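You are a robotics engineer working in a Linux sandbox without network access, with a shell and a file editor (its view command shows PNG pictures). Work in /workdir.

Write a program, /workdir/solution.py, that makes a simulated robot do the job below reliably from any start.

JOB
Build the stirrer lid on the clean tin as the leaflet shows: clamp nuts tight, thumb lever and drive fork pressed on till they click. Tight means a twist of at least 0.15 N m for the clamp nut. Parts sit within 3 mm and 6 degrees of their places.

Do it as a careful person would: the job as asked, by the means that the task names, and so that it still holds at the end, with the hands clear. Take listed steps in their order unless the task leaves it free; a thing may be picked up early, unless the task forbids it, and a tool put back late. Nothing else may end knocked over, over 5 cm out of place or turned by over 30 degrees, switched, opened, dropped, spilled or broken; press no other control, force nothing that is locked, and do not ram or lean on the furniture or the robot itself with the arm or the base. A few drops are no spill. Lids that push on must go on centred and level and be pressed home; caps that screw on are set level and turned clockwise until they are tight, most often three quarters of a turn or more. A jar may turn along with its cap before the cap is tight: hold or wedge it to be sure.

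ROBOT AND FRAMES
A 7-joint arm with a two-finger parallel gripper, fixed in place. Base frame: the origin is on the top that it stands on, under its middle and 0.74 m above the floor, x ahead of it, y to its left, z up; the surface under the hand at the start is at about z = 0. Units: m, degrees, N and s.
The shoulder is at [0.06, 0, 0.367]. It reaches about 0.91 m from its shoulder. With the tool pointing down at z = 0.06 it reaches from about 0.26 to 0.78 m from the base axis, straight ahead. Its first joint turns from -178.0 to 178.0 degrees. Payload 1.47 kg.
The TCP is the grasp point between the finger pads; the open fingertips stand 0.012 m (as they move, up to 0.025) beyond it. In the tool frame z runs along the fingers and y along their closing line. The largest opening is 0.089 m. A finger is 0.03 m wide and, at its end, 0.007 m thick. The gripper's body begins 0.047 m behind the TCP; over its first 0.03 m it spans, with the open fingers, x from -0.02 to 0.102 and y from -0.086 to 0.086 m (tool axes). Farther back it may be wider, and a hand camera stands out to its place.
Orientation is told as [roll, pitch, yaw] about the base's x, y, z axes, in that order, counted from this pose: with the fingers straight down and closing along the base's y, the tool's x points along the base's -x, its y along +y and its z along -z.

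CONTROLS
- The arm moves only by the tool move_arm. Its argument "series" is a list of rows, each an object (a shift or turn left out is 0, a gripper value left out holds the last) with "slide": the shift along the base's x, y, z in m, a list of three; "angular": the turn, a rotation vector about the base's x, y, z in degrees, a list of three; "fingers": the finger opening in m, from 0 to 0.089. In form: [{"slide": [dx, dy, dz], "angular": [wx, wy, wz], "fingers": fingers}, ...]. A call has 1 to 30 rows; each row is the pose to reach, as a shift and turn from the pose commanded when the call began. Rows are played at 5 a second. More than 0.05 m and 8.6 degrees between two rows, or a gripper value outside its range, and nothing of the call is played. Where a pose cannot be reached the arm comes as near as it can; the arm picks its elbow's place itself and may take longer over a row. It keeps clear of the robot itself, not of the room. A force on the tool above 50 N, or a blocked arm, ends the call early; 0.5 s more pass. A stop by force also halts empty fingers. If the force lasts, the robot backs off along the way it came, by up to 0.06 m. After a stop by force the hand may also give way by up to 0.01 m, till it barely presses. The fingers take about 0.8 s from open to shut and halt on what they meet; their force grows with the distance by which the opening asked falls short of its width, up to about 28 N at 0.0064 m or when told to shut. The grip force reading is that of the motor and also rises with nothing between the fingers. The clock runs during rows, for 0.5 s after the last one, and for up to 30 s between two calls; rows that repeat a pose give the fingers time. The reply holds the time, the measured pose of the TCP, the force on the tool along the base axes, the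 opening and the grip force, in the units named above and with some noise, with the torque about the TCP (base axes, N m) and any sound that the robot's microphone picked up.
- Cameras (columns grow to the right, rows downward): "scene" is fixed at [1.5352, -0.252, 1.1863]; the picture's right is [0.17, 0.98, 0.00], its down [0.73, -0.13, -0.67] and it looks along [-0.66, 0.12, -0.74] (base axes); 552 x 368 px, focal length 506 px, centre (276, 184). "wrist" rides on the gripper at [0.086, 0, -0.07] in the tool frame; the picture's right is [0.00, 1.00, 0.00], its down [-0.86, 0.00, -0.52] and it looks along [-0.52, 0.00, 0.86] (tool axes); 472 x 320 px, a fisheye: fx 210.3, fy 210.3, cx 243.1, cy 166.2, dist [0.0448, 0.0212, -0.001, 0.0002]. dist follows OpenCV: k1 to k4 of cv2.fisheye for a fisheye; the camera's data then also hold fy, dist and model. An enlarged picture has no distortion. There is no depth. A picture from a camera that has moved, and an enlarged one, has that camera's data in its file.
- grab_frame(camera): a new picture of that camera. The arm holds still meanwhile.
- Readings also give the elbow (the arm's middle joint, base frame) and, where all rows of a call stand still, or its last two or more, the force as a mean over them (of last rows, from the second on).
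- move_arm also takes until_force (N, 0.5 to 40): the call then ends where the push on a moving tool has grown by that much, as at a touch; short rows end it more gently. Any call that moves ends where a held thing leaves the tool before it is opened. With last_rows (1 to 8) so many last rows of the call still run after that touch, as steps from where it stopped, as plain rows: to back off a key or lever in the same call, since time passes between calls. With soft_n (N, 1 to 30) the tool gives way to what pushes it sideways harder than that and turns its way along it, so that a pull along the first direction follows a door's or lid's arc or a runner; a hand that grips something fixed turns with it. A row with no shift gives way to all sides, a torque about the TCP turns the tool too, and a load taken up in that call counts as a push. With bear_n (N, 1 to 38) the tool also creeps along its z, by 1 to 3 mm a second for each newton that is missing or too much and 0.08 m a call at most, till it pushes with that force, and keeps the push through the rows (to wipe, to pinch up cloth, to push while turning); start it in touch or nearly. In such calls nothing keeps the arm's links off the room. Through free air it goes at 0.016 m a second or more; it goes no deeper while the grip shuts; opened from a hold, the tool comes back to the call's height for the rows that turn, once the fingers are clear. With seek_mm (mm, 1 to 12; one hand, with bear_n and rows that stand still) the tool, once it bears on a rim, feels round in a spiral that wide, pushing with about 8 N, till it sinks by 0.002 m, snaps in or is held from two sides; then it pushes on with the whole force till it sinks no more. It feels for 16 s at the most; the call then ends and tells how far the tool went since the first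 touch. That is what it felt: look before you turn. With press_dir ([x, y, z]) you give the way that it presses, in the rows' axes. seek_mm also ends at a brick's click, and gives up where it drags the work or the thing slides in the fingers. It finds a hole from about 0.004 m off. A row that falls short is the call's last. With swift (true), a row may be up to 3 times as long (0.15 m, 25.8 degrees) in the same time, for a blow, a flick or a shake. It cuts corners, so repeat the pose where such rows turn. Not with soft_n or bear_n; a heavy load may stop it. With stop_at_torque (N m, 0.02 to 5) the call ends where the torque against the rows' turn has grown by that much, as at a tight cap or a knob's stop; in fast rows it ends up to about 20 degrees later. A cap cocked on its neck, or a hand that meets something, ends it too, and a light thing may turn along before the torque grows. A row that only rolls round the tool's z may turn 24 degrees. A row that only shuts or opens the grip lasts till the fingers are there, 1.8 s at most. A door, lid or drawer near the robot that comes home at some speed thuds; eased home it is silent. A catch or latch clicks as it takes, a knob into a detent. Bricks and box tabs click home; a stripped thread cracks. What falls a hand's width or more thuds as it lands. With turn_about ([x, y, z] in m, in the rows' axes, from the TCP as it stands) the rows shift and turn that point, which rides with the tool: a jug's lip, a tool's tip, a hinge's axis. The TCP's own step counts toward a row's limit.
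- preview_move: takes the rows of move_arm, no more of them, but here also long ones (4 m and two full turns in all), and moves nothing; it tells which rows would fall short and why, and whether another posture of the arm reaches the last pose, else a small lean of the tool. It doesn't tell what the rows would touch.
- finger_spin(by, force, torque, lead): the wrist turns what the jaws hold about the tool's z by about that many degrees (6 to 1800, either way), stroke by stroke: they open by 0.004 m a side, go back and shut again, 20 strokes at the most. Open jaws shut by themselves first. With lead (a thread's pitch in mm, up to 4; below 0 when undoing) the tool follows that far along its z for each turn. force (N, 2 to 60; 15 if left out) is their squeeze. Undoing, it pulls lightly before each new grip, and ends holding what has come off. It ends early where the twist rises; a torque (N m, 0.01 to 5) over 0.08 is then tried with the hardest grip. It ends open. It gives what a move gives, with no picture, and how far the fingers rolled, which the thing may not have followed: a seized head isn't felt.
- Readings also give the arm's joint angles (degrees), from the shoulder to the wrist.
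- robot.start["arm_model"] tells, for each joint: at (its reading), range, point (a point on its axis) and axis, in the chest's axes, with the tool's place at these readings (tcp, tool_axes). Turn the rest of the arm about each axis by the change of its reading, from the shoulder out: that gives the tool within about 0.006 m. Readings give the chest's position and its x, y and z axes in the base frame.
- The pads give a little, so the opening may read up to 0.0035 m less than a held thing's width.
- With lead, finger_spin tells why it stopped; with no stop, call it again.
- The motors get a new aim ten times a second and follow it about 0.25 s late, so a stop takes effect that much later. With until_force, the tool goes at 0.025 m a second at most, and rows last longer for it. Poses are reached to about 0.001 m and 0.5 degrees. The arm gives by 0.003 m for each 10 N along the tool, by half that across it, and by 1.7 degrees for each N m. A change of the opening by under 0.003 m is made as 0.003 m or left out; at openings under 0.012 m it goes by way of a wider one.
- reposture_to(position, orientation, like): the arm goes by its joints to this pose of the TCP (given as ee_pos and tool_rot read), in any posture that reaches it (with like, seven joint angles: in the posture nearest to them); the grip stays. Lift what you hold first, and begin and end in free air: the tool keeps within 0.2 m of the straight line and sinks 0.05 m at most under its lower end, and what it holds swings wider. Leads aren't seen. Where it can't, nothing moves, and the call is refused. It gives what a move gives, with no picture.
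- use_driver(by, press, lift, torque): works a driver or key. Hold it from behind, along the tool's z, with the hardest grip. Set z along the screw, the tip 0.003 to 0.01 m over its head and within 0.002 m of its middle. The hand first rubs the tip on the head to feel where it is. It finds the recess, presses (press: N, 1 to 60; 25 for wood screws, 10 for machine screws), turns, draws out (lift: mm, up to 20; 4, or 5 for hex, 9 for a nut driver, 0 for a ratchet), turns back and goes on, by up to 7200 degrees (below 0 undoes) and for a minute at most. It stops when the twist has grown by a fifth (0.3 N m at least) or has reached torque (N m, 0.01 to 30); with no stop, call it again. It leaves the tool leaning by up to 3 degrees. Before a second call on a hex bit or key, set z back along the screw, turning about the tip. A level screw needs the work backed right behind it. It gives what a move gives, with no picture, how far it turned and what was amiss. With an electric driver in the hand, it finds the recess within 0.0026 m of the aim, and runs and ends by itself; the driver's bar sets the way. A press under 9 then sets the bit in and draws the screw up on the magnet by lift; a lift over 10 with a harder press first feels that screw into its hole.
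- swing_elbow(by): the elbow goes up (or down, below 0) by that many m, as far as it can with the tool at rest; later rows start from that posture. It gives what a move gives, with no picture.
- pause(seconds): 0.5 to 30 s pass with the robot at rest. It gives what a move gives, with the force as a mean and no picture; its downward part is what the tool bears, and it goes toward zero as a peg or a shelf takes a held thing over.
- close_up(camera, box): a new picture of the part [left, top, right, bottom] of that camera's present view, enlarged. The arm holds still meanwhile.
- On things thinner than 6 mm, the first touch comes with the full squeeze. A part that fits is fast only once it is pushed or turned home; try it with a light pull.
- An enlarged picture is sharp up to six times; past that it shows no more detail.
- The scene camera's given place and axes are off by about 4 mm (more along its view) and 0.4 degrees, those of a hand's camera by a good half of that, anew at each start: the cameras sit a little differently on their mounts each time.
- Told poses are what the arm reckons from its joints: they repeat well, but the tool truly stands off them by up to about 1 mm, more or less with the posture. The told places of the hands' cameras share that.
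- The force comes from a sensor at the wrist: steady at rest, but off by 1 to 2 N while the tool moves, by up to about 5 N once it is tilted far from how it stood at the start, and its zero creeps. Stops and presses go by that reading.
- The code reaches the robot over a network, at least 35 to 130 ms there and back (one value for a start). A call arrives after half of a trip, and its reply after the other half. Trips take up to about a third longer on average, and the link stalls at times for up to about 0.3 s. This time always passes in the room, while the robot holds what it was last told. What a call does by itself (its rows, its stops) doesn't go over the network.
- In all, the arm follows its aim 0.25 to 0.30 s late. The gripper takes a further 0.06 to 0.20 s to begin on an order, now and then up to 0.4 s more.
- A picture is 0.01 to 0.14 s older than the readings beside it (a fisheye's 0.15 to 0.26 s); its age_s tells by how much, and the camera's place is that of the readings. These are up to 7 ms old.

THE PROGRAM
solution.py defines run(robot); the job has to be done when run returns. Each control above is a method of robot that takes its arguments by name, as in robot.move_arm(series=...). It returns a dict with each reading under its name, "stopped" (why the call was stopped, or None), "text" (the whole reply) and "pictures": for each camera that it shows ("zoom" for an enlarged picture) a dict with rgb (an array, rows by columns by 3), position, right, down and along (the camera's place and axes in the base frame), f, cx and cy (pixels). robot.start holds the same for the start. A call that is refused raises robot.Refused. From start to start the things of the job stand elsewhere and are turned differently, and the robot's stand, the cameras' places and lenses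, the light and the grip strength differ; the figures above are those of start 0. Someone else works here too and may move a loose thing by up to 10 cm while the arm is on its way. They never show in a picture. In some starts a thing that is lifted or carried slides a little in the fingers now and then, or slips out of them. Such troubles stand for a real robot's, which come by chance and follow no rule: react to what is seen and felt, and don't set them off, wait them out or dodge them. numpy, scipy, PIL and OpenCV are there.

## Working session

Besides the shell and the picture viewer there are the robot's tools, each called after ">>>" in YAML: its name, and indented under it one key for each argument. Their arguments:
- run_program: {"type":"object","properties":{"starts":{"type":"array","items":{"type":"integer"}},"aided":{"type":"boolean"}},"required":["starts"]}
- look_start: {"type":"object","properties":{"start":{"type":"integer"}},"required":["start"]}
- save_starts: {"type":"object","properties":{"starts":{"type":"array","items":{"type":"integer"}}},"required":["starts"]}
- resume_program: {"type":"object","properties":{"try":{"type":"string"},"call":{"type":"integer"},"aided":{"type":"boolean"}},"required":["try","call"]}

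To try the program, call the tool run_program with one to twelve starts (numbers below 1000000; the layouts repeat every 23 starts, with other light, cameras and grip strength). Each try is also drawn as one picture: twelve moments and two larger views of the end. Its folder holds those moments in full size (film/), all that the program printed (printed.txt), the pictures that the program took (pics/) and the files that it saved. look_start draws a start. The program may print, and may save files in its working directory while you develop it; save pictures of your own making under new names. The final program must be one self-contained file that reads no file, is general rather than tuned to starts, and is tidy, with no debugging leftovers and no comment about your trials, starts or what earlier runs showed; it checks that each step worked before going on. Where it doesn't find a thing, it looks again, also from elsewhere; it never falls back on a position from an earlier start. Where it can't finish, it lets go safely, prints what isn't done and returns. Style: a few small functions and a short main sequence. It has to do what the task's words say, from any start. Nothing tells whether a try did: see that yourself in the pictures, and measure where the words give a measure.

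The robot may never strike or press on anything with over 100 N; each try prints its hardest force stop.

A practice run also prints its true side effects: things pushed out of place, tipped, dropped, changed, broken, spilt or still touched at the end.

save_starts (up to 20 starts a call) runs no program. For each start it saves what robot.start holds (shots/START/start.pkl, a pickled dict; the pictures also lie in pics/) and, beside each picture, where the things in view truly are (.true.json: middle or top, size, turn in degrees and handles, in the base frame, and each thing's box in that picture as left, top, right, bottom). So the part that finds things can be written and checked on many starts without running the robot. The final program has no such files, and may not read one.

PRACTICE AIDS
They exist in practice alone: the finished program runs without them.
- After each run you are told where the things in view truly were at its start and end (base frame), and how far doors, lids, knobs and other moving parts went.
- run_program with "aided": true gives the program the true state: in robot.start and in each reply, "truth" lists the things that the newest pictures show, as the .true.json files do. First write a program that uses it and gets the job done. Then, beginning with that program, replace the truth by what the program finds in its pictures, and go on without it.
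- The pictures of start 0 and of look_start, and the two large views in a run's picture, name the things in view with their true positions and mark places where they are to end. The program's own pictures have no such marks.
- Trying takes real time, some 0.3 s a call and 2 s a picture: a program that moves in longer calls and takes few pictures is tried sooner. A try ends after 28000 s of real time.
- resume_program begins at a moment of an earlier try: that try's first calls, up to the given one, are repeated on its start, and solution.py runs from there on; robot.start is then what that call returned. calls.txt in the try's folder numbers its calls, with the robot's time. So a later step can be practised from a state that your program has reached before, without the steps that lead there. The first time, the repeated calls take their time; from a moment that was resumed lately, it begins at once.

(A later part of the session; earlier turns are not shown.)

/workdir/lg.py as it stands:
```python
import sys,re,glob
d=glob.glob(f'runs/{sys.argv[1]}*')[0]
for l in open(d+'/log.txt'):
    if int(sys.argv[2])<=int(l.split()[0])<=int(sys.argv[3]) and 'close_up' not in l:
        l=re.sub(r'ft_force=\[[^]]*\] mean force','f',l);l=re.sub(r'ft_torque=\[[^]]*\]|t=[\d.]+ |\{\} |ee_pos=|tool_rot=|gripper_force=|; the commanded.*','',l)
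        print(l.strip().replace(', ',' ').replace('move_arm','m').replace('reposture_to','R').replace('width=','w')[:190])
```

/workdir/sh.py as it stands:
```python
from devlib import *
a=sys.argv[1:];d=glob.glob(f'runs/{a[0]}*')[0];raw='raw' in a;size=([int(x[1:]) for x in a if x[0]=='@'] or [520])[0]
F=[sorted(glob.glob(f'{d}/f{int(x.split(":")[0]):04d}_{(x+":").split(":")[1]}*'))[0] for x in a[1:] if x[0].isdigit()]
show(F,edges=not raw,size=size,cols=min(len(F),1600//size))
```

```bash
cd /workdir; ls runs/026_start1 | grep -v pkl; grep -n "STEP 13" runs/026_start1/detail.txt; awk '/STEP 13/{f=1} f' runs/026_start1/detail.txt | grep -v "WATCH\|fit lid"| cut -c1-170 | head -90
```

```text
calls.txt
detail.txt
film
film.png
log.txt
pics
printed.txt
solution.py
773:[1114] STEP 13 lever
[1114] STEP 13 lever
[1114]   plan lever [716.2, -240.8, 5.5] c2.6 w18 t0/0 to[473.5, 19.5, 169.2] at[-26.3, 0.0, 23.2]
[1115]   grip 26.0 -> 26.0 0.1N f[-0.2, -0.1, 1.4]
[1118]   line  left[0.6, -0.5, 0.1] f[0.0, 0.0, 1.2] w26.0  
[1120]   fit lever n1 s0.56 d[-1.1, -0.1, 0.2] r[-0.0, 0.0, 0.1] at[715.2, -240.9, 5.7]
[1123]   fit lever n2 s0.65 d[-0.0, 0.1, 0.2] r[-0.0, -0.0, 0.0] at[715.2, -240.8, 5.9]
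[1125]   line 5 left[0.0, -0.2, -0.1] f[0.0, -0.2, 1.1] w26.0  
[1126]   grip 0.0 -> 17.9 27.7N f[0.1, -0.2, 1.1]
[1128]   fit lever n1 s0.73 d[0.1, 0.4, -0.0] r[-0.0, 0.1, 0.0] at[715.5, -241.3, 5.7] hand
[1138]   fit lever n1 s0.60 d[0.7, -0.2, -0.2] r[-0.0, 0.5, -0.2] at[433.0, 24.8, 208.6] hand
[1141]   fit lever n1 s0.64 d[0.4, 0.1, -0.2] r[-0.0, 0.4, 0.1] at[451.4, 42.2, 209.0] hand
[1144]   fit lever n1 s0.62 d[0.1, 0.0, -0.0] r[-0.0, 0.0, -0.1] at[451.9, 42.3, 193.7] hand
[1144] SLID [-0.1, 0.2, 3.4, 0.1, 0.5, -0.1] 0.69
[1146]   line 4 left[0.3, -0.4, 14.5] f[-0.5, -0.3, 1.8] w17.9 stopped in row 3: the force on 
[1146] height 10.6
[1147] STOP 
[1147] felt 10.6 [-0.0, -0.4]
[1148]   line  left[-0.6, 0.4, -1.8] f[0.9, -1.0, 4.0] w17.9  
[1148] SETBACK the lever does not go in
[1149]   line  left[-1.5, 1.0, -2.8] f[-0.4, -0.3, 1.2] w17.9  
[1153]   line  left[0.9, 0.0, 0.1] f[0.1, -0.2, 1.2] w17.9  
[1155]   fit lever n1 s0.73 d[0.3, -1.0, -0.0] r[0.0, 0.0, -0.2] at[561.2, 179.0, 30.8] hand
[1156]   line  left[-0.5, -0.1, -0.5] f[0.2, -0.1, 1.1] w17.9  
[1157]   line 3 left[-0.1, 0.4, 6.6] f[0.0, -0.3, 1.7] w17.9 stopped in row 5: the force on 
[1158]   grip 25.0 -> 25.2 0.1N f[0.1, -0.2, 1.5]
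[1159]   line  left[-0.7, -0.6, 0.0] f[0.1, 0.0, 1.1] w25.2  
[1159]   plan lever [560.0, 180.0, 5.8] c1.0 w18 t0/0 to[473.7, 19.5, 169.3] at[26.3, 0.0, 23.2]
[1165]   fit lever n1 s0.56 d[0.9, 0.3, 0.2] r[-0.0, 0.0, 0.4] at[560.9, 180.3, 6.0]
[1168]   fit lever n2 s0.58 d[-0.0, -0.0, 0.3] r[0.0, -0.0, 0.0] at[560.9, 180.3, 6.3]
[1170]   line 5 left[0.1, -0.0, -0.0] f[0.1, -0.0, 1.2] w25.2  
[1171]   grip 0.0 -> 17.9 28.4N f[0.1, -0.1, 1.4]
[1173]   fit lever n1 s0.70 d[-1.3, 0.6, 0.3] r[0.0, 0.7, -0.1] at[562.4, 179.6, 6.7] hand
[1183]   fit lever n1 s0.67 d[0.5, -0.8, 0.1] r[0.0, 0.2, -0.1] at[469.2, 58.3, 209.1] hand
[1186]   fit lever n1 s0.69 d[-0.2, -0.2, -0.1] r[0.0, -0.3, 0.1] at[451.7, 42.0, 208.5] hand
[1186] SLID [0.2, -0.1, -1.9, 0.0, 1.2, -0.0] 0.74
[1189]   fit lever n1 s0.74 d[0.3, -0.0, 0.1] r[-0.0, 0.2, -0.1] at[451.7, 42.6, 194.3] hand
[1190]   line  left[-0.5, 0.3, -0.1] f[0.2, -0.2, 1.1] w17.9  
[1191]   line 4 left[0.2, 0.2, 9.5] f[-0.2, 0.0, 1.6] w17.9 stopped in row 8: the force on 
[1191] height 5.6
[1192] STOP 
[1192] felt 5.5 [0.4, -0.1]
[1193]   line  left[-0.2, 0.8, -1.9] f[0.2, -0.8, 5.0] w17.9  
[1193] SETBACK the lever does not go in
[1194]   line  left[-1.4, 1.3, -3.3] f[0.0, -0.0, 1.2] w17.9  
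[1198]   line  left[0.7, -0.2, -0.3] f[0.1, -0.2, 1.0] w17.9  
[1200]   fit lever n1 s0.75 d[-0.2, 0.8, -0.0] r[0.0, -0.1, -0.0] at[561.2, 179.0, 30.5] hand
[1201]   line  left[-0.9, 0.0, 0.5] f[0.0, 0.1, 0.8] w17.9  
[1202]   line 3 left[-0.2, 0.0, 3.6] f[0.2, 0.0, 1.7] w17.9 stopped in row 9: the force on 
[1203]   grip 25.0 -> 25.2 0.1N f[0.2, -0.2, 1.4]
[1204]   plan lever [560.0, 180.0, 5.7] c1.8 w18 t-13/-13 to[473.3, 19.9, 169.4] at[28.9, 0.0, 19.3]
[1209]   fit lever n1 s0.70 d[0.7, 0.4, 0.1] r[0.0, 0.0, 0.3] at[560.7, 180.4, 5.8]
[1212]   fit lever n2 s0.77 d[-0.0, -0.1, -0.0] r[0.0, -0.0, 0.0] at[560.7, 180.3, 5.8]
[1214]   line 5 left[-0.0, -0.1, -0.2] f[0.0, 0.1, 1.2] w25.2  
[1215]   grip 0.0 -> 17.9 27.6N f[-0.0, 0.0, 1.3]
[1219]   fit lever n1 s0.72 d[-0.0, 0.7, 0.3] r[0.0, 0.6, -0.3] at[560.9, 179.7, 6.1] hand
[1228]   fit lever n1 s0.71 d[0.6, -0.9, 0.1] r[-0.0, 0.3, 0.2] at[468.7, 58.6, 209.2] hand
[1231]   fit lever n1 s0.68 d[-0.5, 0.0, -0.0] r[-0.0, -0.1, -0.1] at[451.4, 42.6, 209.0] hand
[1234]   fit lever n1 s0.72 d[0.3, -0.2, -0.0] r[0.0, -0.0, 0.0] at[451.8, 42.6, 194.0] hand
[1236]   line 4 left[0.5, 0.1, 10.5] f[-0.3, 0.2, 1.8] w17.9 stopped in row 6: the force on 
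[1236] height 6.8
[1237] STOP 
[1237] felt 6.8 [0.1, -0.0]
[1238]   line  left[-0.7, 0.3, -2.1] f[0.7, -0.7, 4.3] w17.9  
[1238] SETBACK the lever does not go in
[1239]   line  left[-0.8, 1.4, -2.9] f[0.0, -0.2, 1.3] w17.9  
[1247]   fit lever n1 s0.73 d[-0.1, 0.9, 0.0] r[-0.0, 0.0, -0.1] at[560.1, 179.3, 30.6] hand
[1249]   line 3 left[0.3, 0.3, 3.5] f[-0.3, 0.2, 1.8] w17.9 stopped in row 9: the force on 
[1250]   grip 25.0 -> 25.2 0.0N f[0.0, 0.2, 1.2]
[1251]   plan lever [560.0, 180.0, 5.7] c3.0 w18 t0/0 to[473.5, 20.1, 169.4] at[26.3, 0.0, 23.2]
[1256]   fit lever n1 s0.57 d[-0.9, -0.3, 0.2] r[0.0, 0.0, 0.1] at[559.1, 179.7, 5.9]
[1259]   fit lever n2 s0.60 d[-0.2, 0.1, 0.1] r[0.0, -0.0, 0.1] at[558.9, 179.8, 6.0]
[1261]   line 5 left[0.1, -0.4, 0.7] f[0.2, 0.4, 1.2] w25.2  
[1262]   grip 0.0 -> 17.9 27.7N f[0.1, 0.4, 1.3]
[1264]   fit lever n1 s0.62 d[-0.8, 0.6, 0.3] r[-0.0, 0.7, -0.2] at[560.0, 179.0, 5.7] hand
[1265]   line  left[-0.1, 0.1, -1.0] f[0.1, 0.4, 0.7] w17.9  
[1274]   fit lever n1 s0.69 d[-1.1, -1.1, 0.2] r[0.0, 0.3, -0.1] at[467.7, 59.8, 209.6] hand
[1277]   fit lever n1 s0.69 d[0.2, -0.1, -0.1] r[0.0, -0.1, 0.1] at[451.4, 42.4, 209.1] hand
[1280]   fit lever n1 s0.71 d[0.1, 0.4, 0.1] r[0.0, 0.3, 0.0] at[451.4, 42.6, 193.7] hand
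[1282]   line 4 left[0.4, 0.0, 10.9] f[-0.2, 0.5, 1.8] w17.9 stopped in row 7: the force on 
[1282] height 6.8
[1283] STOP 
[1283] felt 6.9 [-0.4, -0.6]
[1284]   line  left[-0.9, 0.3, -2.2] f[0.5, -0.6, 4.2] w17.9  
[1284] SETBACK the lever does not go in
[1285]   line  left[-1.2, 1.6, -3.2] f[0.2, 0.3, 1.3] w17.9  
[1291]   fit lever n1 s0.71 d[-0.0, 0.6, -0.1] r[-0.0, -0.1, 0.1] at[560.6, 179.2, 30.7] hand
[1293]   line 3 left[0.9, -0.2, 3.8] f[0.1, 0.4, 2.3] w17.9 stopped in row 11: the force o 
[1294]   grip 25.0 -> 25.2 0.3N f[0.4, 0.5, 1.5]
[1295]   line  left[-1.1, 0.4, -0.5] f[0.2, 0.3, 1.1] w25.2  
[1295]   plan lever [560.0, 180.0, 5.7] c3.8 w18 t-13/-13 to[473.2, 20.1, 169.3] at[28.9, 0.0, 19.3]
```

```bash
cd /workdir; for s in 7 9 1 25 26 28; do echo == $s; grep "SKEW\|pinch\|twists\|STEP [789]\|STEP 1[01]" runs/026_start$s/detail.txt | sed 's/^\[[0-9]*\] *//; s/SKEW /s/; s/twists \([0-9]*\) \[.*, \(.*\)\]/t\1:\2/; s/STEP/|/; s/ nut//' | tr '\n' ' '; echo; done
```

```text
== 7
| 7 s-2.6 0.79 t8:23.0 s-3.6 0.77 | 8 s3.7 0.75 t8:29.0 s-0.4 0.78 | 9 s0.9 0.74 t8:27.1 s1.4 0.75 | 10 s4.1 0.74 t8:23.6 s0.5 0.74 SKEWTEST pinch 7 [1.1, 1.2, 0.7] [0.02, 0.0, -0.03] | 10 s0.4 0.8 t1:27.0 s-0.1 0.78 | 11 slide 
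== 9
| 7 s-0.5 0.74 t8:20.4 s-1.3 0.75 | 8 s2.5 0.76 t8:23.0 s-1.5 0.74 | 9 s-0.9 0.71 t8:28.0 s-0.3 0.7 | 10 s-0.7 0.73 t8:22.2 s-1.4 0.7 SKEWTEST pinch 7 [2.3, 1.0, 0.1] [0.06, -0.06, -0.03] | 10 s-1.2 0.74 t1:26.0 s-1.7 0.82 | 11 slide 
== 1
| 7 s-0.9 0.68 t8:23.2 s-2.1 0.74 | 8 s-1.2 0.69 t8:20.2 s-1.3 0.75 | 9 s-0.1 0.67 t8:20.2 s0.3 0.72 | 10 s0.3 0.69 t8:25.6 s-0.9 0.61 SKEWTEST pinch 7 [1.2, 0.9, 2.0] [0.04, -0.06, -0.06] | 10 s0.1 0.67 t1:25.0 s-1.2 0.74 | 11 slide 
== 25
| 7 s1.0 0.82 t8:21.2 s1.3 0.79 | 8 s-1.5 0.75 t8:23.6 s-2.0 0.74 | 9 s-1.1 0.71 t8:26.0 s0.4 0.79 | 10 s4.3 0.73 t8:19.7 s-0.7 0.74 SKEWTEST pinch -7 [-5.9, 0.3, 2.2] [0.09, 0.04, 0.03] | 10 s-0.1 0.74 t1:24.0 s-0.3 0.79 | 11 slide 
== 26
| 7 s0.5 0.81 t8:26.5 s0.3 0.77 | 8 s-0.8 0.75 t8:20.8 s-0.6 0.78 | 9 s2.0 0.69 t8:23.9 s3.7 0.69 | 10 s4.8 0.76 t8:23.1 s-1.2 0.72 SKEWTEST pinch -7 [-1.7, 0.1, 0.4] [-0.01, 0.2, 0.08] | 10 s-1.2 0.81 t1:21.0 s-1.1 0.78 | 11 slide 
== 28
| 7 s1.4 0.76 t8:23.9 s0.0 0.8 | 8 s0.4 0.81 t8:24.4 s0.1 0.78 | 9 s-1.2 0.75 t8:26.9 s0.5 0.75 | 10 s-0.2 0.76 t8:25.6 s-1.0 0.74 SKEWTEST pinch -7 [-3.0, -0.4, 0.5] [-0.07, -0.08, 0.08] | 10 s-0.1 0.79 t1:24.0 s-0.5 0.83 | 11 slide 
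```

```bash
cd /workdir; awk '/STEP 12/{f=1} /STEP 13/{f=0} f' runs/026_start1/detail.txt | cut -c1-250 | tail -14; grep "fit lid" runs/026_start1/detail.txt | tail -22 | head -9 | cut -c1-120; python3 lg.py 026_start1 1234 1240;  ./py sh.py 026_start1 1114 1138:lid 1144:lever 1228:lid 1234:lever 1280:lever @520
```

```text
[1098]   fit spring n1 s0.77 d[-0.2, 0.2, -0.0] r[-0.0, -0.1, 0.0] at[451.5, 42.8, 195.9] hand
[1103]   fit lid n3 s0.67 d[0.0, -0.0, 0.1] r[0.0, 0.0, 0.0] at[476.1, 16.9, 151.8]
[1103]   fit spring n1 s0.78 d[0.5, -0.1, 0.0] r[-0.0, 0.0, -0.0] at[450.7, 42.9, 179.1] hand
[1104]   line  left[0.4, 0.4, -0.2] f[-0.1, 0.3, 1.1] w12.9  
[1105]   line 4 left[-0.3, 0.2, 3.7] f[-0.4, -0.2, 1.7] w12.9 stopped in row 15: the force o 
[1105] height -0.1
[1106]   grip 19.6 -> 19.9 0.0N f[-0.2, -0.1, 1.4]
[1107]   line  left[0.1, -0.8, -0.4] f[-0.2, -0.3, 1.1] w19.9  
[1108]   line  left[0.0, 0.4, 0.7] f[-0.2, 0.4, 1.6] w19.9  
[1114]   lid [-0.3, 0.0, -0.2, -0.0, -0.0, 0.0] 0.62
[1114] INSPECT spring [-0.5, 0.0, 1.3] [-1.6, 1.3, -0.0] 0.63
[1114] WATCH sea(0.8 z1.1 s7) cla(0.3 z0.0 y-1 s6) cla(1.5 z-4.7 y-2 s6) cla(0.6 z-0.5 y-1 s7) cla(0.7 z-0.5 y-1 s6) nut(0.4 z-0.2 s5) nut(0.1 z-0.5 s6) nut(0.3 z-0.4 s6) nut(0.9 z-0.3 s6) sli(0.9 z0.1 y-0 s6) spr(0.7 z1.0 s6)
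[1114]   fit seal n2 s0.74 d[-0.3, 0.2, 0.1] r[0.2, 1.4, 0.0] at[495.1, -1.6, 165.9]
[1114] DONE 12 spring 2293s [0.3, -0.4, 1.3, -0.0, 0.0, 135.0]
[1144]   fit lid n3 s0.53 d[0.1, -0.0, 0.1] r[-0.0, -0.0, -0.1] at[476.5, 16.6, 151.7]
[1183]   fit lid n1 s0.51 d[-0.0, 0.2, -0.0] r[-0.0, -0.0, 0.0] at[476.4, 16.9, 151.7]
[1186]   fit lid n2 s0.44 d[-0.2, 0.2, 0.1] r[-0.0, -0.0, -0.0] at[476.2, 17.0, 151.8]
[1189]   fit lid n3 s0.50 d[-0.1, -0.0, 0.0] r[-0.0, -0.0, 0.0] at[476.1, 17.0, 151.8]
[1228]   fit lid n1 s0.50 d[0.3, 0.1, 0.0] r[-0.0, -0.0, -0.1] at[476.4, 17.1, 151.8]
[1231]   fit lid n2 s0.39 d[-0.3, 0.1, -0.1] r[-0.0, -0.0, -0.0] at[476.1, 17.2, 151.8]
[1234]   fit lid n3 s0.42 d[0.1, 0.0, 0.0] r[-0.0, -0.0, 0.2] at[476.3, 17.2, 151.8]
[1274]   fit lid n1 s0.52 d[-0.3, -0.1, -0.0] r[0.0, 0.0, -0.1] at[475.9, 17.1, 151.7]
[1277]   fit lid n2 s0.43 d[-0.0, -0.1, -0.0] r[-0.0, -0.0, 0.1] at[475.9, 17.0, 151.7]
1235 m rows=3 [467.8 26.1 212.1] [-0.1 -13.7 -45.8] f=[0.27 0.0 0.93]  w17.9 27.4
1236 m {'until_force': 4} rows=14 [468.5 26.4 208.8] [-0.1 -13.7 -45.8] ft_force=[-0.3 0.2 1.8]  w17.9 27.8 STOP stopped in row 6: the force on the tool changed by as much as was asked
1237 m {'bear_n': 6 'seek_mm': 4 'press_dir': [0 0 -1]} rows=2 [467.8 26.5 208.7] [0.2 -14.3 -46.0] f=[-0.39 0.13 6.99]  w17.9 27.6
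1238 m rows=3 [467.1 26.8 208.6] [0.2 -14.2 -46.0] f=[0.71 -0.73 4.32]  w17.9 27.5
1239 m rows=4 [467.0 27.9 252.6] [-0.1 -13.9 -45.8] f=[0.02 -0.18 1.27]  w17.9 27.8
1240 R rows=0 [467.5 28.3 303.0] [-0.1 -13.9 -45.8] ft_force=[0.3 0.1 1.0]  w17.9 27.7
```

View /workdir/tmp/a.png

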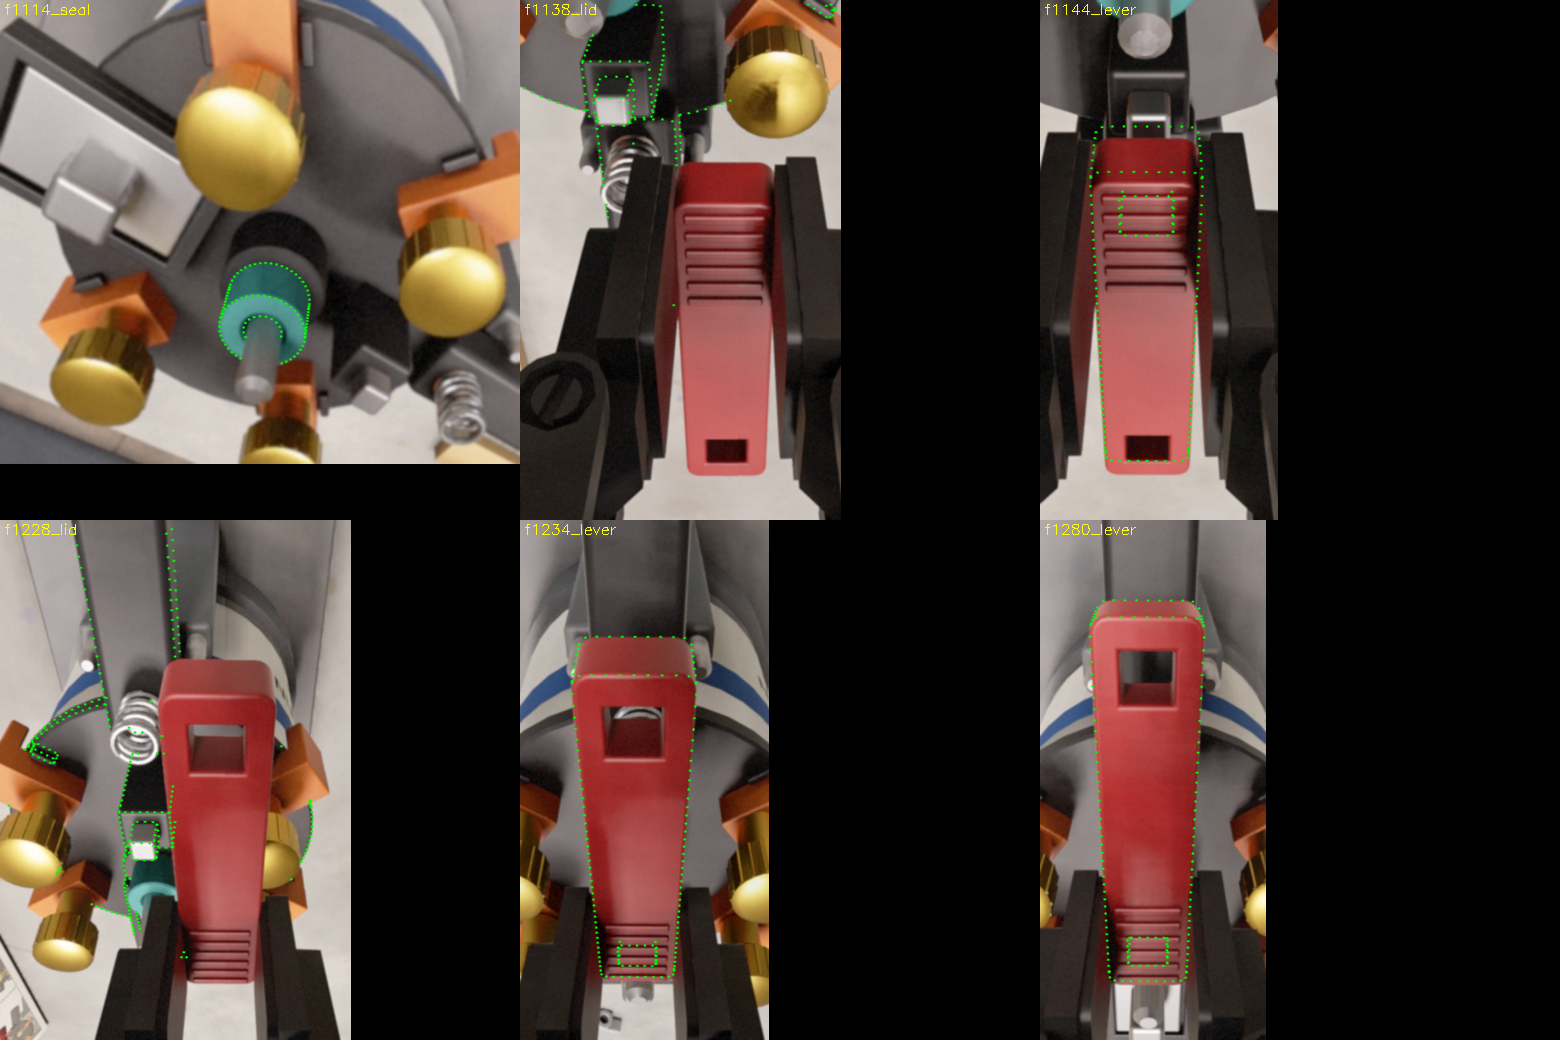

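```bash
cd /workdir && wc -l src/*.py && cat src/a_geom.py src/b_models.py
```

```text
  153 src/a_geom.py
  146 src/b_models.py
  251 src/c_vision.py
  188 src/d_arm.py
  224 src/e_plan.py
  216 src/f_bench.py
  435 src/g_job.py
 1613 total
import itertools
from collections import namedtuple
from contextlib import suppress
from dataclasses import dataclass, field
from functools import lru_cache, partial

import cv2
import numpy as np
from numpy.linalg import inv, norm
from scipy.spatial.transform import Rotation

# Lengths are in mm and angles in degrees; a pose is a 4 x 4 matrix.

X, Y, Z = np.eye(3)


def pose(place=(0, 0, 0), turn=(0, 0, 0)):
    """Pose from a place and a rotation vector."""
    T = np.eye(4)
    T[:3, :3] = Rotation.from_rotvec(np.radians(turn)).as_matrix()
    T[:3, 3] = place
    return T


def turned(axis, angle):
    return pose(turn=axis * angle)


def turn_of(T):
    return np.degrees(Rotation.from_matrix(T[..., :3, :3]).as_rotvec())


def carry(T, points):
    """The points moved by a pose, or by each of several poses."""
    return points @ np.swapaxes(T[..., :3, :3], -1, -2) + (T[:3, 3] if T.ndim == 2 else T[:, None, :3, 3])


def raised(T, height):
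    return pose(Z * height) @ T


def unit(v):
    return v / (norm(v, axis=-1, keepdims=True) + 1e-12)


# ---------------------------------------------------------------- shapes

def box(x, y, z, corner=0.0, frame=np.eye(4), sign=1):
    """A block over three ranges, with rounded upright corners; sign -1 cuts it away."""
    low, high = np.transpose([x, y, z])
    return frame @ pose((low + high) / 2), np.abs(high - low) / 2, corner, sign


def rod(radius, z, x=0.0, y=0.0, frame=np.eye(4), sign=1):
    return box((x - radius, x + radius), (y - radius, y + radius), z, radius, frame, sign)


def outline(half, corner, step):
    """Points round a rounded rectangle, and their outward normals."""
    points, normals = [], []
    for k, (sx, sy) in enumerate([(1, 1), (-1, 1), (-1, -1), (1, -1)]):
        centre = (half[:2] - corner) * (sx, sy)
        arc = (np.arange(n := round(1.57 * corner / step)) + 0.5) / max(n, 1)
        for a in (k + arc) * np.pi / 2:
            normals.append((np.cos(a), np.sin(a)))
            points.append(centre + corner * np.array(normals[-1]))
        out = np.array([(0, 1), (-1, 0), (0, -1), (1, 0)][k])
        length = 2 * (half[k % 2] - corner)
        for s in (np.arange(n := int(np.ceil(length / step - 1e-6))) + 0.5) / max(n, 1):
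            normals.append(out)
            points.append(centre + corner * out + s * length * np.array([-out[1], out[0]]))
    return np.pad(np.reshape(points, (-1, 2)), ((0, 0), (0, 1))), np.pad(np.reshape(normals, (-1, 2)), ((0, 0), (0, 1)))


class Shape:
    """A union of blocks, less the cut ones. It knows its distance field and its edges."""

    def __init__(self, *blocks, step=2.0):
        frames, halves, corners, signs = map(np.array, zip(*blocks))
        self.blocks, self.step = blocks, step
        self.into = inv(frames).astype(np.float32)
        self.half, self.corner, self.solid = halves.astype(np.float32), corners.astype(np.float32), signs > 0
        rims, uprights = [], []
        for T, half, corner, sign in blocks:
            R = T[:3, :3]
            points, normals = outline(half, corner, step)
            for end in (-1, 1):
                rims.append(np.hstack([carry(T, points + end * half[2] * Z), normals @ R.T,
                                       np.tile(end * R[:, 2], (len(points), 1))]))
            count = int(np.ceil(2 * half[2] / step))
            centres = {(sx * (half[0] - corner) + 0.0, sy * (half[1] - corner) + 0.0) for sx in (-1, 1) for sy in (-1, 1)}
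            for (x, y), z in itertools.product(centres, (np.arange(count) + 0.5) / count * 2 - 1):
                if corner == 0:
                    rims.append([np.r_[carry(T, np.array([x, y, z * half[2]])), R[:, 0], R[:, 1]]])
                elif sign > 0:
                    uprights.append(np.r_[carry(T, np.array([x, y, z * half[2]])), R[:, 2], corner])
        point, a, b = np.split(np.vstack(rims), 3, axis=1)
        filled = sum(self.distance(point + 0.2 * (i * a + j * b)) < 0 for i in (-1, 1) for j in (-1, 1))
        self.points, self.tangents = point[filled % 2 == 1], np.cross(a, b)[filled % 2 == 1]
        self.uprights = np.reshape(uprights, (-1, 7))
        self.middle = (self.points.min(0) + self.points.max(0)) / 2
        self.radius = norm(self.points - self.middle, axis=1).max()
        cloud = np.random.default_rng(0).uniform(self.points.min(0), self.points.max(0), (3000, 3))
        self.core = cloud[self.distance(cloud) < -0.3][:60]

    def distance(self, points):
        """Signed distance, a little short of the true one off the corners."""
        p = np.reshape(points, (-1, 3)).astype(np.float32).T
        q = np.abs(self.into[:, :3, :3] @ p + self.into[:, :3, 3:]) - self.half[..., None]
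        r = self.corner[:, None]
        x, y = q[:, 0] + r, q[:, 1] + r
        d = np.maximum(np.hypot(np.maximum(x, 0), np.maximum(y, 0)) + np.minimum(np.maximum(x, y), 0) - r, q[:, 2])
        d = np.maximum(d[self.solid].min(0), -d[~self.solid].min(0, initial=np.inf))
        return d.reshape(np.shape(points)[:-1])

    def free_way(self, points, ends):
        """How far one gets from each point toward its end before entering the shape; infinite if all the way."""
        length = norm(ends - points, axis=1)
        rays, gone = (ends - points) / length[:, None], np.full(len(points), 0.6)
        hit, live = np.zeros(len(points), bool), np.arange(len(points))
        while len(live):
            d = self.distance(points[live] + rays[live] * gone[live, None])
            hit[live] = d < -0.08
            gone[live] += np.where(d < -0.08, d, np.maximum(d, np.minimum(0.5 * gone[live], 2)))
            live = live[~hit[live] & (gone[live] < length[live])]
        return np.where(hit, gone, np.inf)

    def hides(self, points, eye):
        return np.isfinite(self.free_way(points, eye))

    def edges(self, eye):
        """The edge points and their directions that are seen from the eye."""
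        centre, axis, radius = np.split(self.uprights, [3, 6], axis=1)
        toward = eye - centre
        toward -= axis * np.sum(toward * axis, 1, keepdims=True)
        cos = np.minimum(radius / (norm(toward, axis=1, keepdims=True) + 1e-9), 1)
        sides = np.vstack([centre + radius * (cos * unit(toward) + s * np.sqrt(1 - cos ** 2) * unit(np.cross(axis, toward)))
                           for s in (-1, 1)])
        bare = self.distance(sides) > -0.02
        points = np.vstack([self.points, sides[bare]])
        tangents = np.vstack([self.tangents, np.vstack([axis, axis])[bare]])
        seen = ~self.hides(points, eye) & (np.abs(np.sum(unit(eye - points) * tangents, 1)) < 0.97)
        return points[seen], tangents[seen]

    def skin(self, step):
        """Points all over the surface."""
        points = []
        for T, half, corner, _ in self.blocks:
            for inset in np.arange(0, half[:2].min(), step):
                ring = outline(half - inset, max(corner - inset, 0), step)[0]
                points += [carry(T, ring + z * Z) for z in np.linspace(-1, 1, 2 if inset else 2 + int(2 * half[2] / step)) * half[2]]
        points = np.vstack(points)
        return points[self.distance(points) > -0.1]


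FINGERTIP = 25.0  # how far the nearly shut fingertips stand beyond the TCP


def fingertip(opening):
    return FINGERTIP - 56.3 + np.sqrt(56.3 ** 2 - (opening / 2 - 8.5) ** 2)


@lru_cache(None)
def finger_shape(opening):
    """The fingers and their links in the tool frame."""
    tip, y = fingertip(opening), opening / 2
    fingers = [box(x, (s * (y + y0), s * (y + y1)), z) for s in (-1, 1) for x, y0, y1, z in [
        ((-16, 16), 0, 7, (tip - 41, tip)), ((-8.5, 8.5), 5, 13.5, (tip - 41, tip - 8)),
        ((-15, 15), 1, 19, (-50, tip - 40)), ((-9, 9), 10, 36, (-60, tip - 48))]]
    return Shape(*fingers, box((-9, 9), (-55 - 0.75 * y, 55 + 0.75 * y), (-85, tip - 55)), step=6)


PALM = Shape(box((-28, 35), (-54, 54), (-90, -45), 12), box((-39, 41), (-55, 55), (-155, -90), 20),
             box((-58, -30), (-28, 28), (-122, -77)), rod(45, (-290, -155)), box((35, 90), (-8, 8), (-135, -85)),
             box((-15, 15), (-15, 15), (-28, 4), frame=pose((86, 0, -70), (0, -31, 0))), step=8)
STAND = Shape(box((-137, 137), (-137, 213), (0, 100)), rod(68, (100, 370), 60), rod(35, (100, 900), -100, 165), step=20)
STUDS = [turned(Z, a) for a in (55, 125, -125, -55)]  # seen from the lid's middle, 44 mm out

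JIG = Shape(box((-94.5, 115), (-75, 75), (0, 5.5)), rod(60, (5.5, 24)), rod(55.1, (24, 132)),
            rod(51, (12, 132), sign=-1), box((65.6, 77.3), (-19.5, 19.5), (5.5, 130), 1.5),
            *[rod(2.5, (130, 146.5), 71.5, y) for y in (-15, 15)], step=4)
PADDLE = Shape(rod(49.3, (0, 5)), rod(43, (0, 5), sign=-1), rod(7.1, (5, 49)), rod(3.95, (49, 181)),
               *[box((7, 44.5), (-1, 1), (-19, 19), frame=turned(Z, a) @ pose((0, 0, 25), (20, 0, 0))) for a in (0, 180)],
               step=3)
LID = Shape(rod(50, (0, 10)), rod(57.8, (10, 13.8)), rod(12.75, (13.8, 32.3)), rod(4.45, (0, 32.3), sign=-1),
            box((-72.2, -19.7), (-16.6, 16.6), (13.8, 24.1)), box((-67.8, -23.4), (-13.55, 13.55), (19.9, 24.1), sign=-1),
            box((22.3, 37.5), (-7.6, 7.6), (13.8, 43.6), 1), box((26.3, 33.5), (-3.6, 3.6), (43.6, 52.7)),
            box((51.3, 124.2), (-10.6, 10.6), (10.2, 24.1), 2), rod(2.7, (24.1, 34.6), 61.9),
            *[rod(2.85, (13.8, 36.5), 44, frame=T) for T in STUDS],
            *[box((48, 56), (y - 1.2, y + 1.2), (13.8, 17), frame=T) for T in STUDS for y in (-10.5, 10.5)], step=2.5)
SEAL = Shape(rod(9.9, (0, 13.9)), rod(4.4, (0, 13.9), sign=-1), step=1.3)
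CLAMP = Shape(box((-9, 21.8), (-7.85, 7.85), (0, 11.7)), box((15.7, 21.8), (-7.85, 7.85), (-11.7, 0)),
              rod(3.6, (0, 11.7), sign=-1), step=1.6)
NUT = Shape(rod(6.95, (0, 13.5)), rod(10.9, (13.5, 27)), rod(3.1, (0, 11), sign=-1), step=1.3)
SLIDE = Shape(box((-20.5, 20.5), (-11.85, 11.85), (0, 4.6)), box((-6.2, 6.2), (-5.85, 5.85), (4.6, 24), 1.5), step=1.6)
SPRING = Shape(rod(6.2, (0, 17)), rod(5.2, (0, 17), sign=-1), step=1.3)
LEVER = Shape(box((-9.5, 72.1), (-8.85, 8.85), (0, 11.5), 2), box((-4.4, 4.4), (-4.4, 4.4), (0, 11.5), sign=-1))
FORK = Shape(rod(9, (0, 11)), rod(4.35, (0, 11), sign=-1), box((-23.8, 23.8), (-5.9, 5.9), (11, 18.9)),
             *[box((s * 17.3, s * 23.8), (-4.6, 4.6), (18.9, 29.2)) for s in (-1, 1)], step=1.6)
REST = Shape(box((-100, 100), (-13.5, 13.5), (0, 12)), step=4)
PAGE = pose((0, -96, 1.5), (-29.6, 0, 0))
LEAFLET = Shape(box((-210, 210), (-96, 96), (0, 1.5)), box((-210, 210), (0, 3), (0, 304), frame=PAGE),
                *[box((x + 0.8, x + 99.8), (-0.5, 0), (z + 0.8, z + 87.5), frame=PAGE)
                  for x in (-201.2, -100.6, 0, 100.6) for z in (7.5, 95.8, 184.1)],
                box((105, 196), (-1, 0), (12, 75), frame=PAGE), step=10)


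def flats(axis, width, centre, half, cost=0):
    """A place for the pads: the closing direction, the width, and points on the plane midway between the faces."""
    grid = np.stack(np.meshgrid(*[np.linspace(-h, h, 7 if h else 1) for h in half]), -1).reshape(-1, 3)
    return [(axis, width, grid + centre, cost)]


def barrel(radius, centre, half, cost=0, every=15):
    """Places for the pads on an upright cylinder."""
    return [flats(carry(turned(Z, angle), X), 2 * radius, centre, Z * half, cost)[0] for angle in range(0, 180, every)]


@dataclass(eq=False)
class Kind:
    """A sort of thing. The rests are the turns in which it can lie; from each the hand can bring it to an earlier one."""
    name: str
    shape: Shape
    hue: float = None  # the angle of its tint from red toward yellow; grey things have none
    rests: list = field(default_factory=lambda: [(0, 0, 0)])
    fold: int = 1  # how often in a turn about its z it looks the same
    count: int = 1
    usual: int = 0  # the rest in which it is laid out
    leans: list = ()  # turns from which it tips into the first rest
    shiny: bool = False
    pinches: list = ()

    def __post_init__(self):
        self.rests, self.leans = ([self.laid(pose(turn=turn)) for turn in turns] for turns in (self.rests, self.leans))

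    def laid(self, turn):
        """The pose in which it stands on the origin, so turned."""
        points = carry(turn, self.shape.points)
        return pose(-(points.min(0) + points.max(0) * (1, 1, 0)) * (0.5, 0.5, 1)) @ turn

    def contrast(self, colours):
        """The channels in which its edges show best."""
        if self.shiny:
            return np.dstack([0.4 * colours[..., 0], np.tanh(colours[..., 1:] / 0.7)])
        return colours * np.float32([1.7, 1.3, 1.3])

    def paint(self, colours, tolerance=22):
        """How well each colour suits it, from 0 to 1."""
        red, yellow = np.moveaxis(np.nan_to_num(colours[..., 1:]), -1, 0)
        strength = np.hypot(red, yellow)
        if self.hue is None:
            return np.clip((0.4 - strength) / 0.25, 0, 1)
        off = np.abs((np.degrees(np.arctan2(yellow, red)) - self.hue + 180) % 360 - 180)
        return np.clip((strength - 0.12) / 0.15, 0, 1) * np.clip((tolerance - off) / 10, 0, 1)


ROUND = 24
UPRIGHT, LYING, OVERTURNED, SIDES = (0, 0, 0), (0, -90, 0), (180, 0, 0), [(90, 0, 0), (-90, 0, 0)]
KINDS = {kind.name: kind for kind in [
    Kind("jig", JIG),
    Kind("leaflet", LEAFLET),
    Kind("lid", LID, pinches=barrel(12.9, Z * 25, 6) + flats(Y, 15.6, (30, 0, 34), (6, 0, 8)) + flats(X, 15.6, (30, 0, 37), (0, 6, 5))
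         + [pinch for T in STUDS for pinch in barrel(3, carry(T, 44 * X + 29 * Z), 7, 6, 30)]),
    Kind("clamp rest", REST, 58, fold=2),
    Kind("paddle", PADDLE, None, [UPRIGHT, (0, -104.5, 0)], 2, pinches=barrel(4, Z * 165, 13) + barrel(4, Z * 130, 13, 3)),
    Kind("lever", LEVER, -3, [UPRIGHT, SIDES[0]],
         pinches=flats(Y, 18, (5, 0, 7), (12, 0, 4)) + flats(X, 82, (31.3, 0, 5.7), (0, 6, 5), 3)),
    Kind("seal", SEAL, 180, [UPRIGHT, LYING], ROUND, pinches=barrel(10, Z * 8.5, 4.5)),
    Kind("clamp", CLAMP, 48, [(0, -26, 0), (0, 90, 0), OVERTURNED, *SIDES], count=4, leans=[UPRIGHT],
         pinches=flats(Y, 16, (6, 0, 7.5), (12, 0, 3.5)) + flats(Y, 16, (3, 0, 4), (7, 0, 4), 4)
         + flats(X, 31, (6.4, 0, 6), (0, 7, 5)) + flats(Z, 12, (0, 0, 6), (9, 7, 0))),
    Kind("nut", NUT, 78, [UPRIGHT, LYING, OVERTURNED], ROUND, 4, usual=1, shiny=True, pinches=barrel(11, Z * 22, 5)),
    Kind("slide", SLIDE, None, [UPRIGHT, (107, 0, 0), (0, 126, 0)], 2, leans=[(25, 0, 0), (0, 35, 0)],
         pinches=flats(Y, 12, (0, 0, 17), (5, 0, 6)) + flats(X, 12.5, (0, 0, 17), (0, 4, 6))
         + flats(Y, 24, (0, 0, 2.3), (16, 0, 2), 4) + flats(X, 41, (0, 0, 2.3), (0, 10, 2), 4)),
    Kind("fork", FORK, None, [UPRIGHT, (100.5, 0, 0), OVERTURNED], 2, usual=1,
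         pinches=flats(X, 48, (0, 0, 19), (0, 5, 7)) + flats(Y, 18, (0, 0, 7), (0, 0, 4)) + flats(X, 18, (0, 0, 5), (0, 0, 4), 2)),
    Kind("spring", SPRING, None, [UPRIGHT, LYING], ROUND, pinches=barrel(6.3, Z * 12, 5))]}


@dataclass(eq=False)
class Thing:
    kind: Kind
    pose: np.ndarray
    score: float = 0.0  # how well it matched the pictures
    loose: bool = True  # not yet in its place
    fast: bool = False  # felt to be on its thread or pressed on, so that it must not be pulled

    @property
    def middle(self):
        return carry(self.pose, self.kind.shape.middle)

    @property
    def points(self):
        return carry(self.pose, self.kind.shape.points)

    def hides(self, points, eye):
        back = inv(self.pose)
        return self.kind.shape.hides(carry(back, points), carry(back, eye))
```

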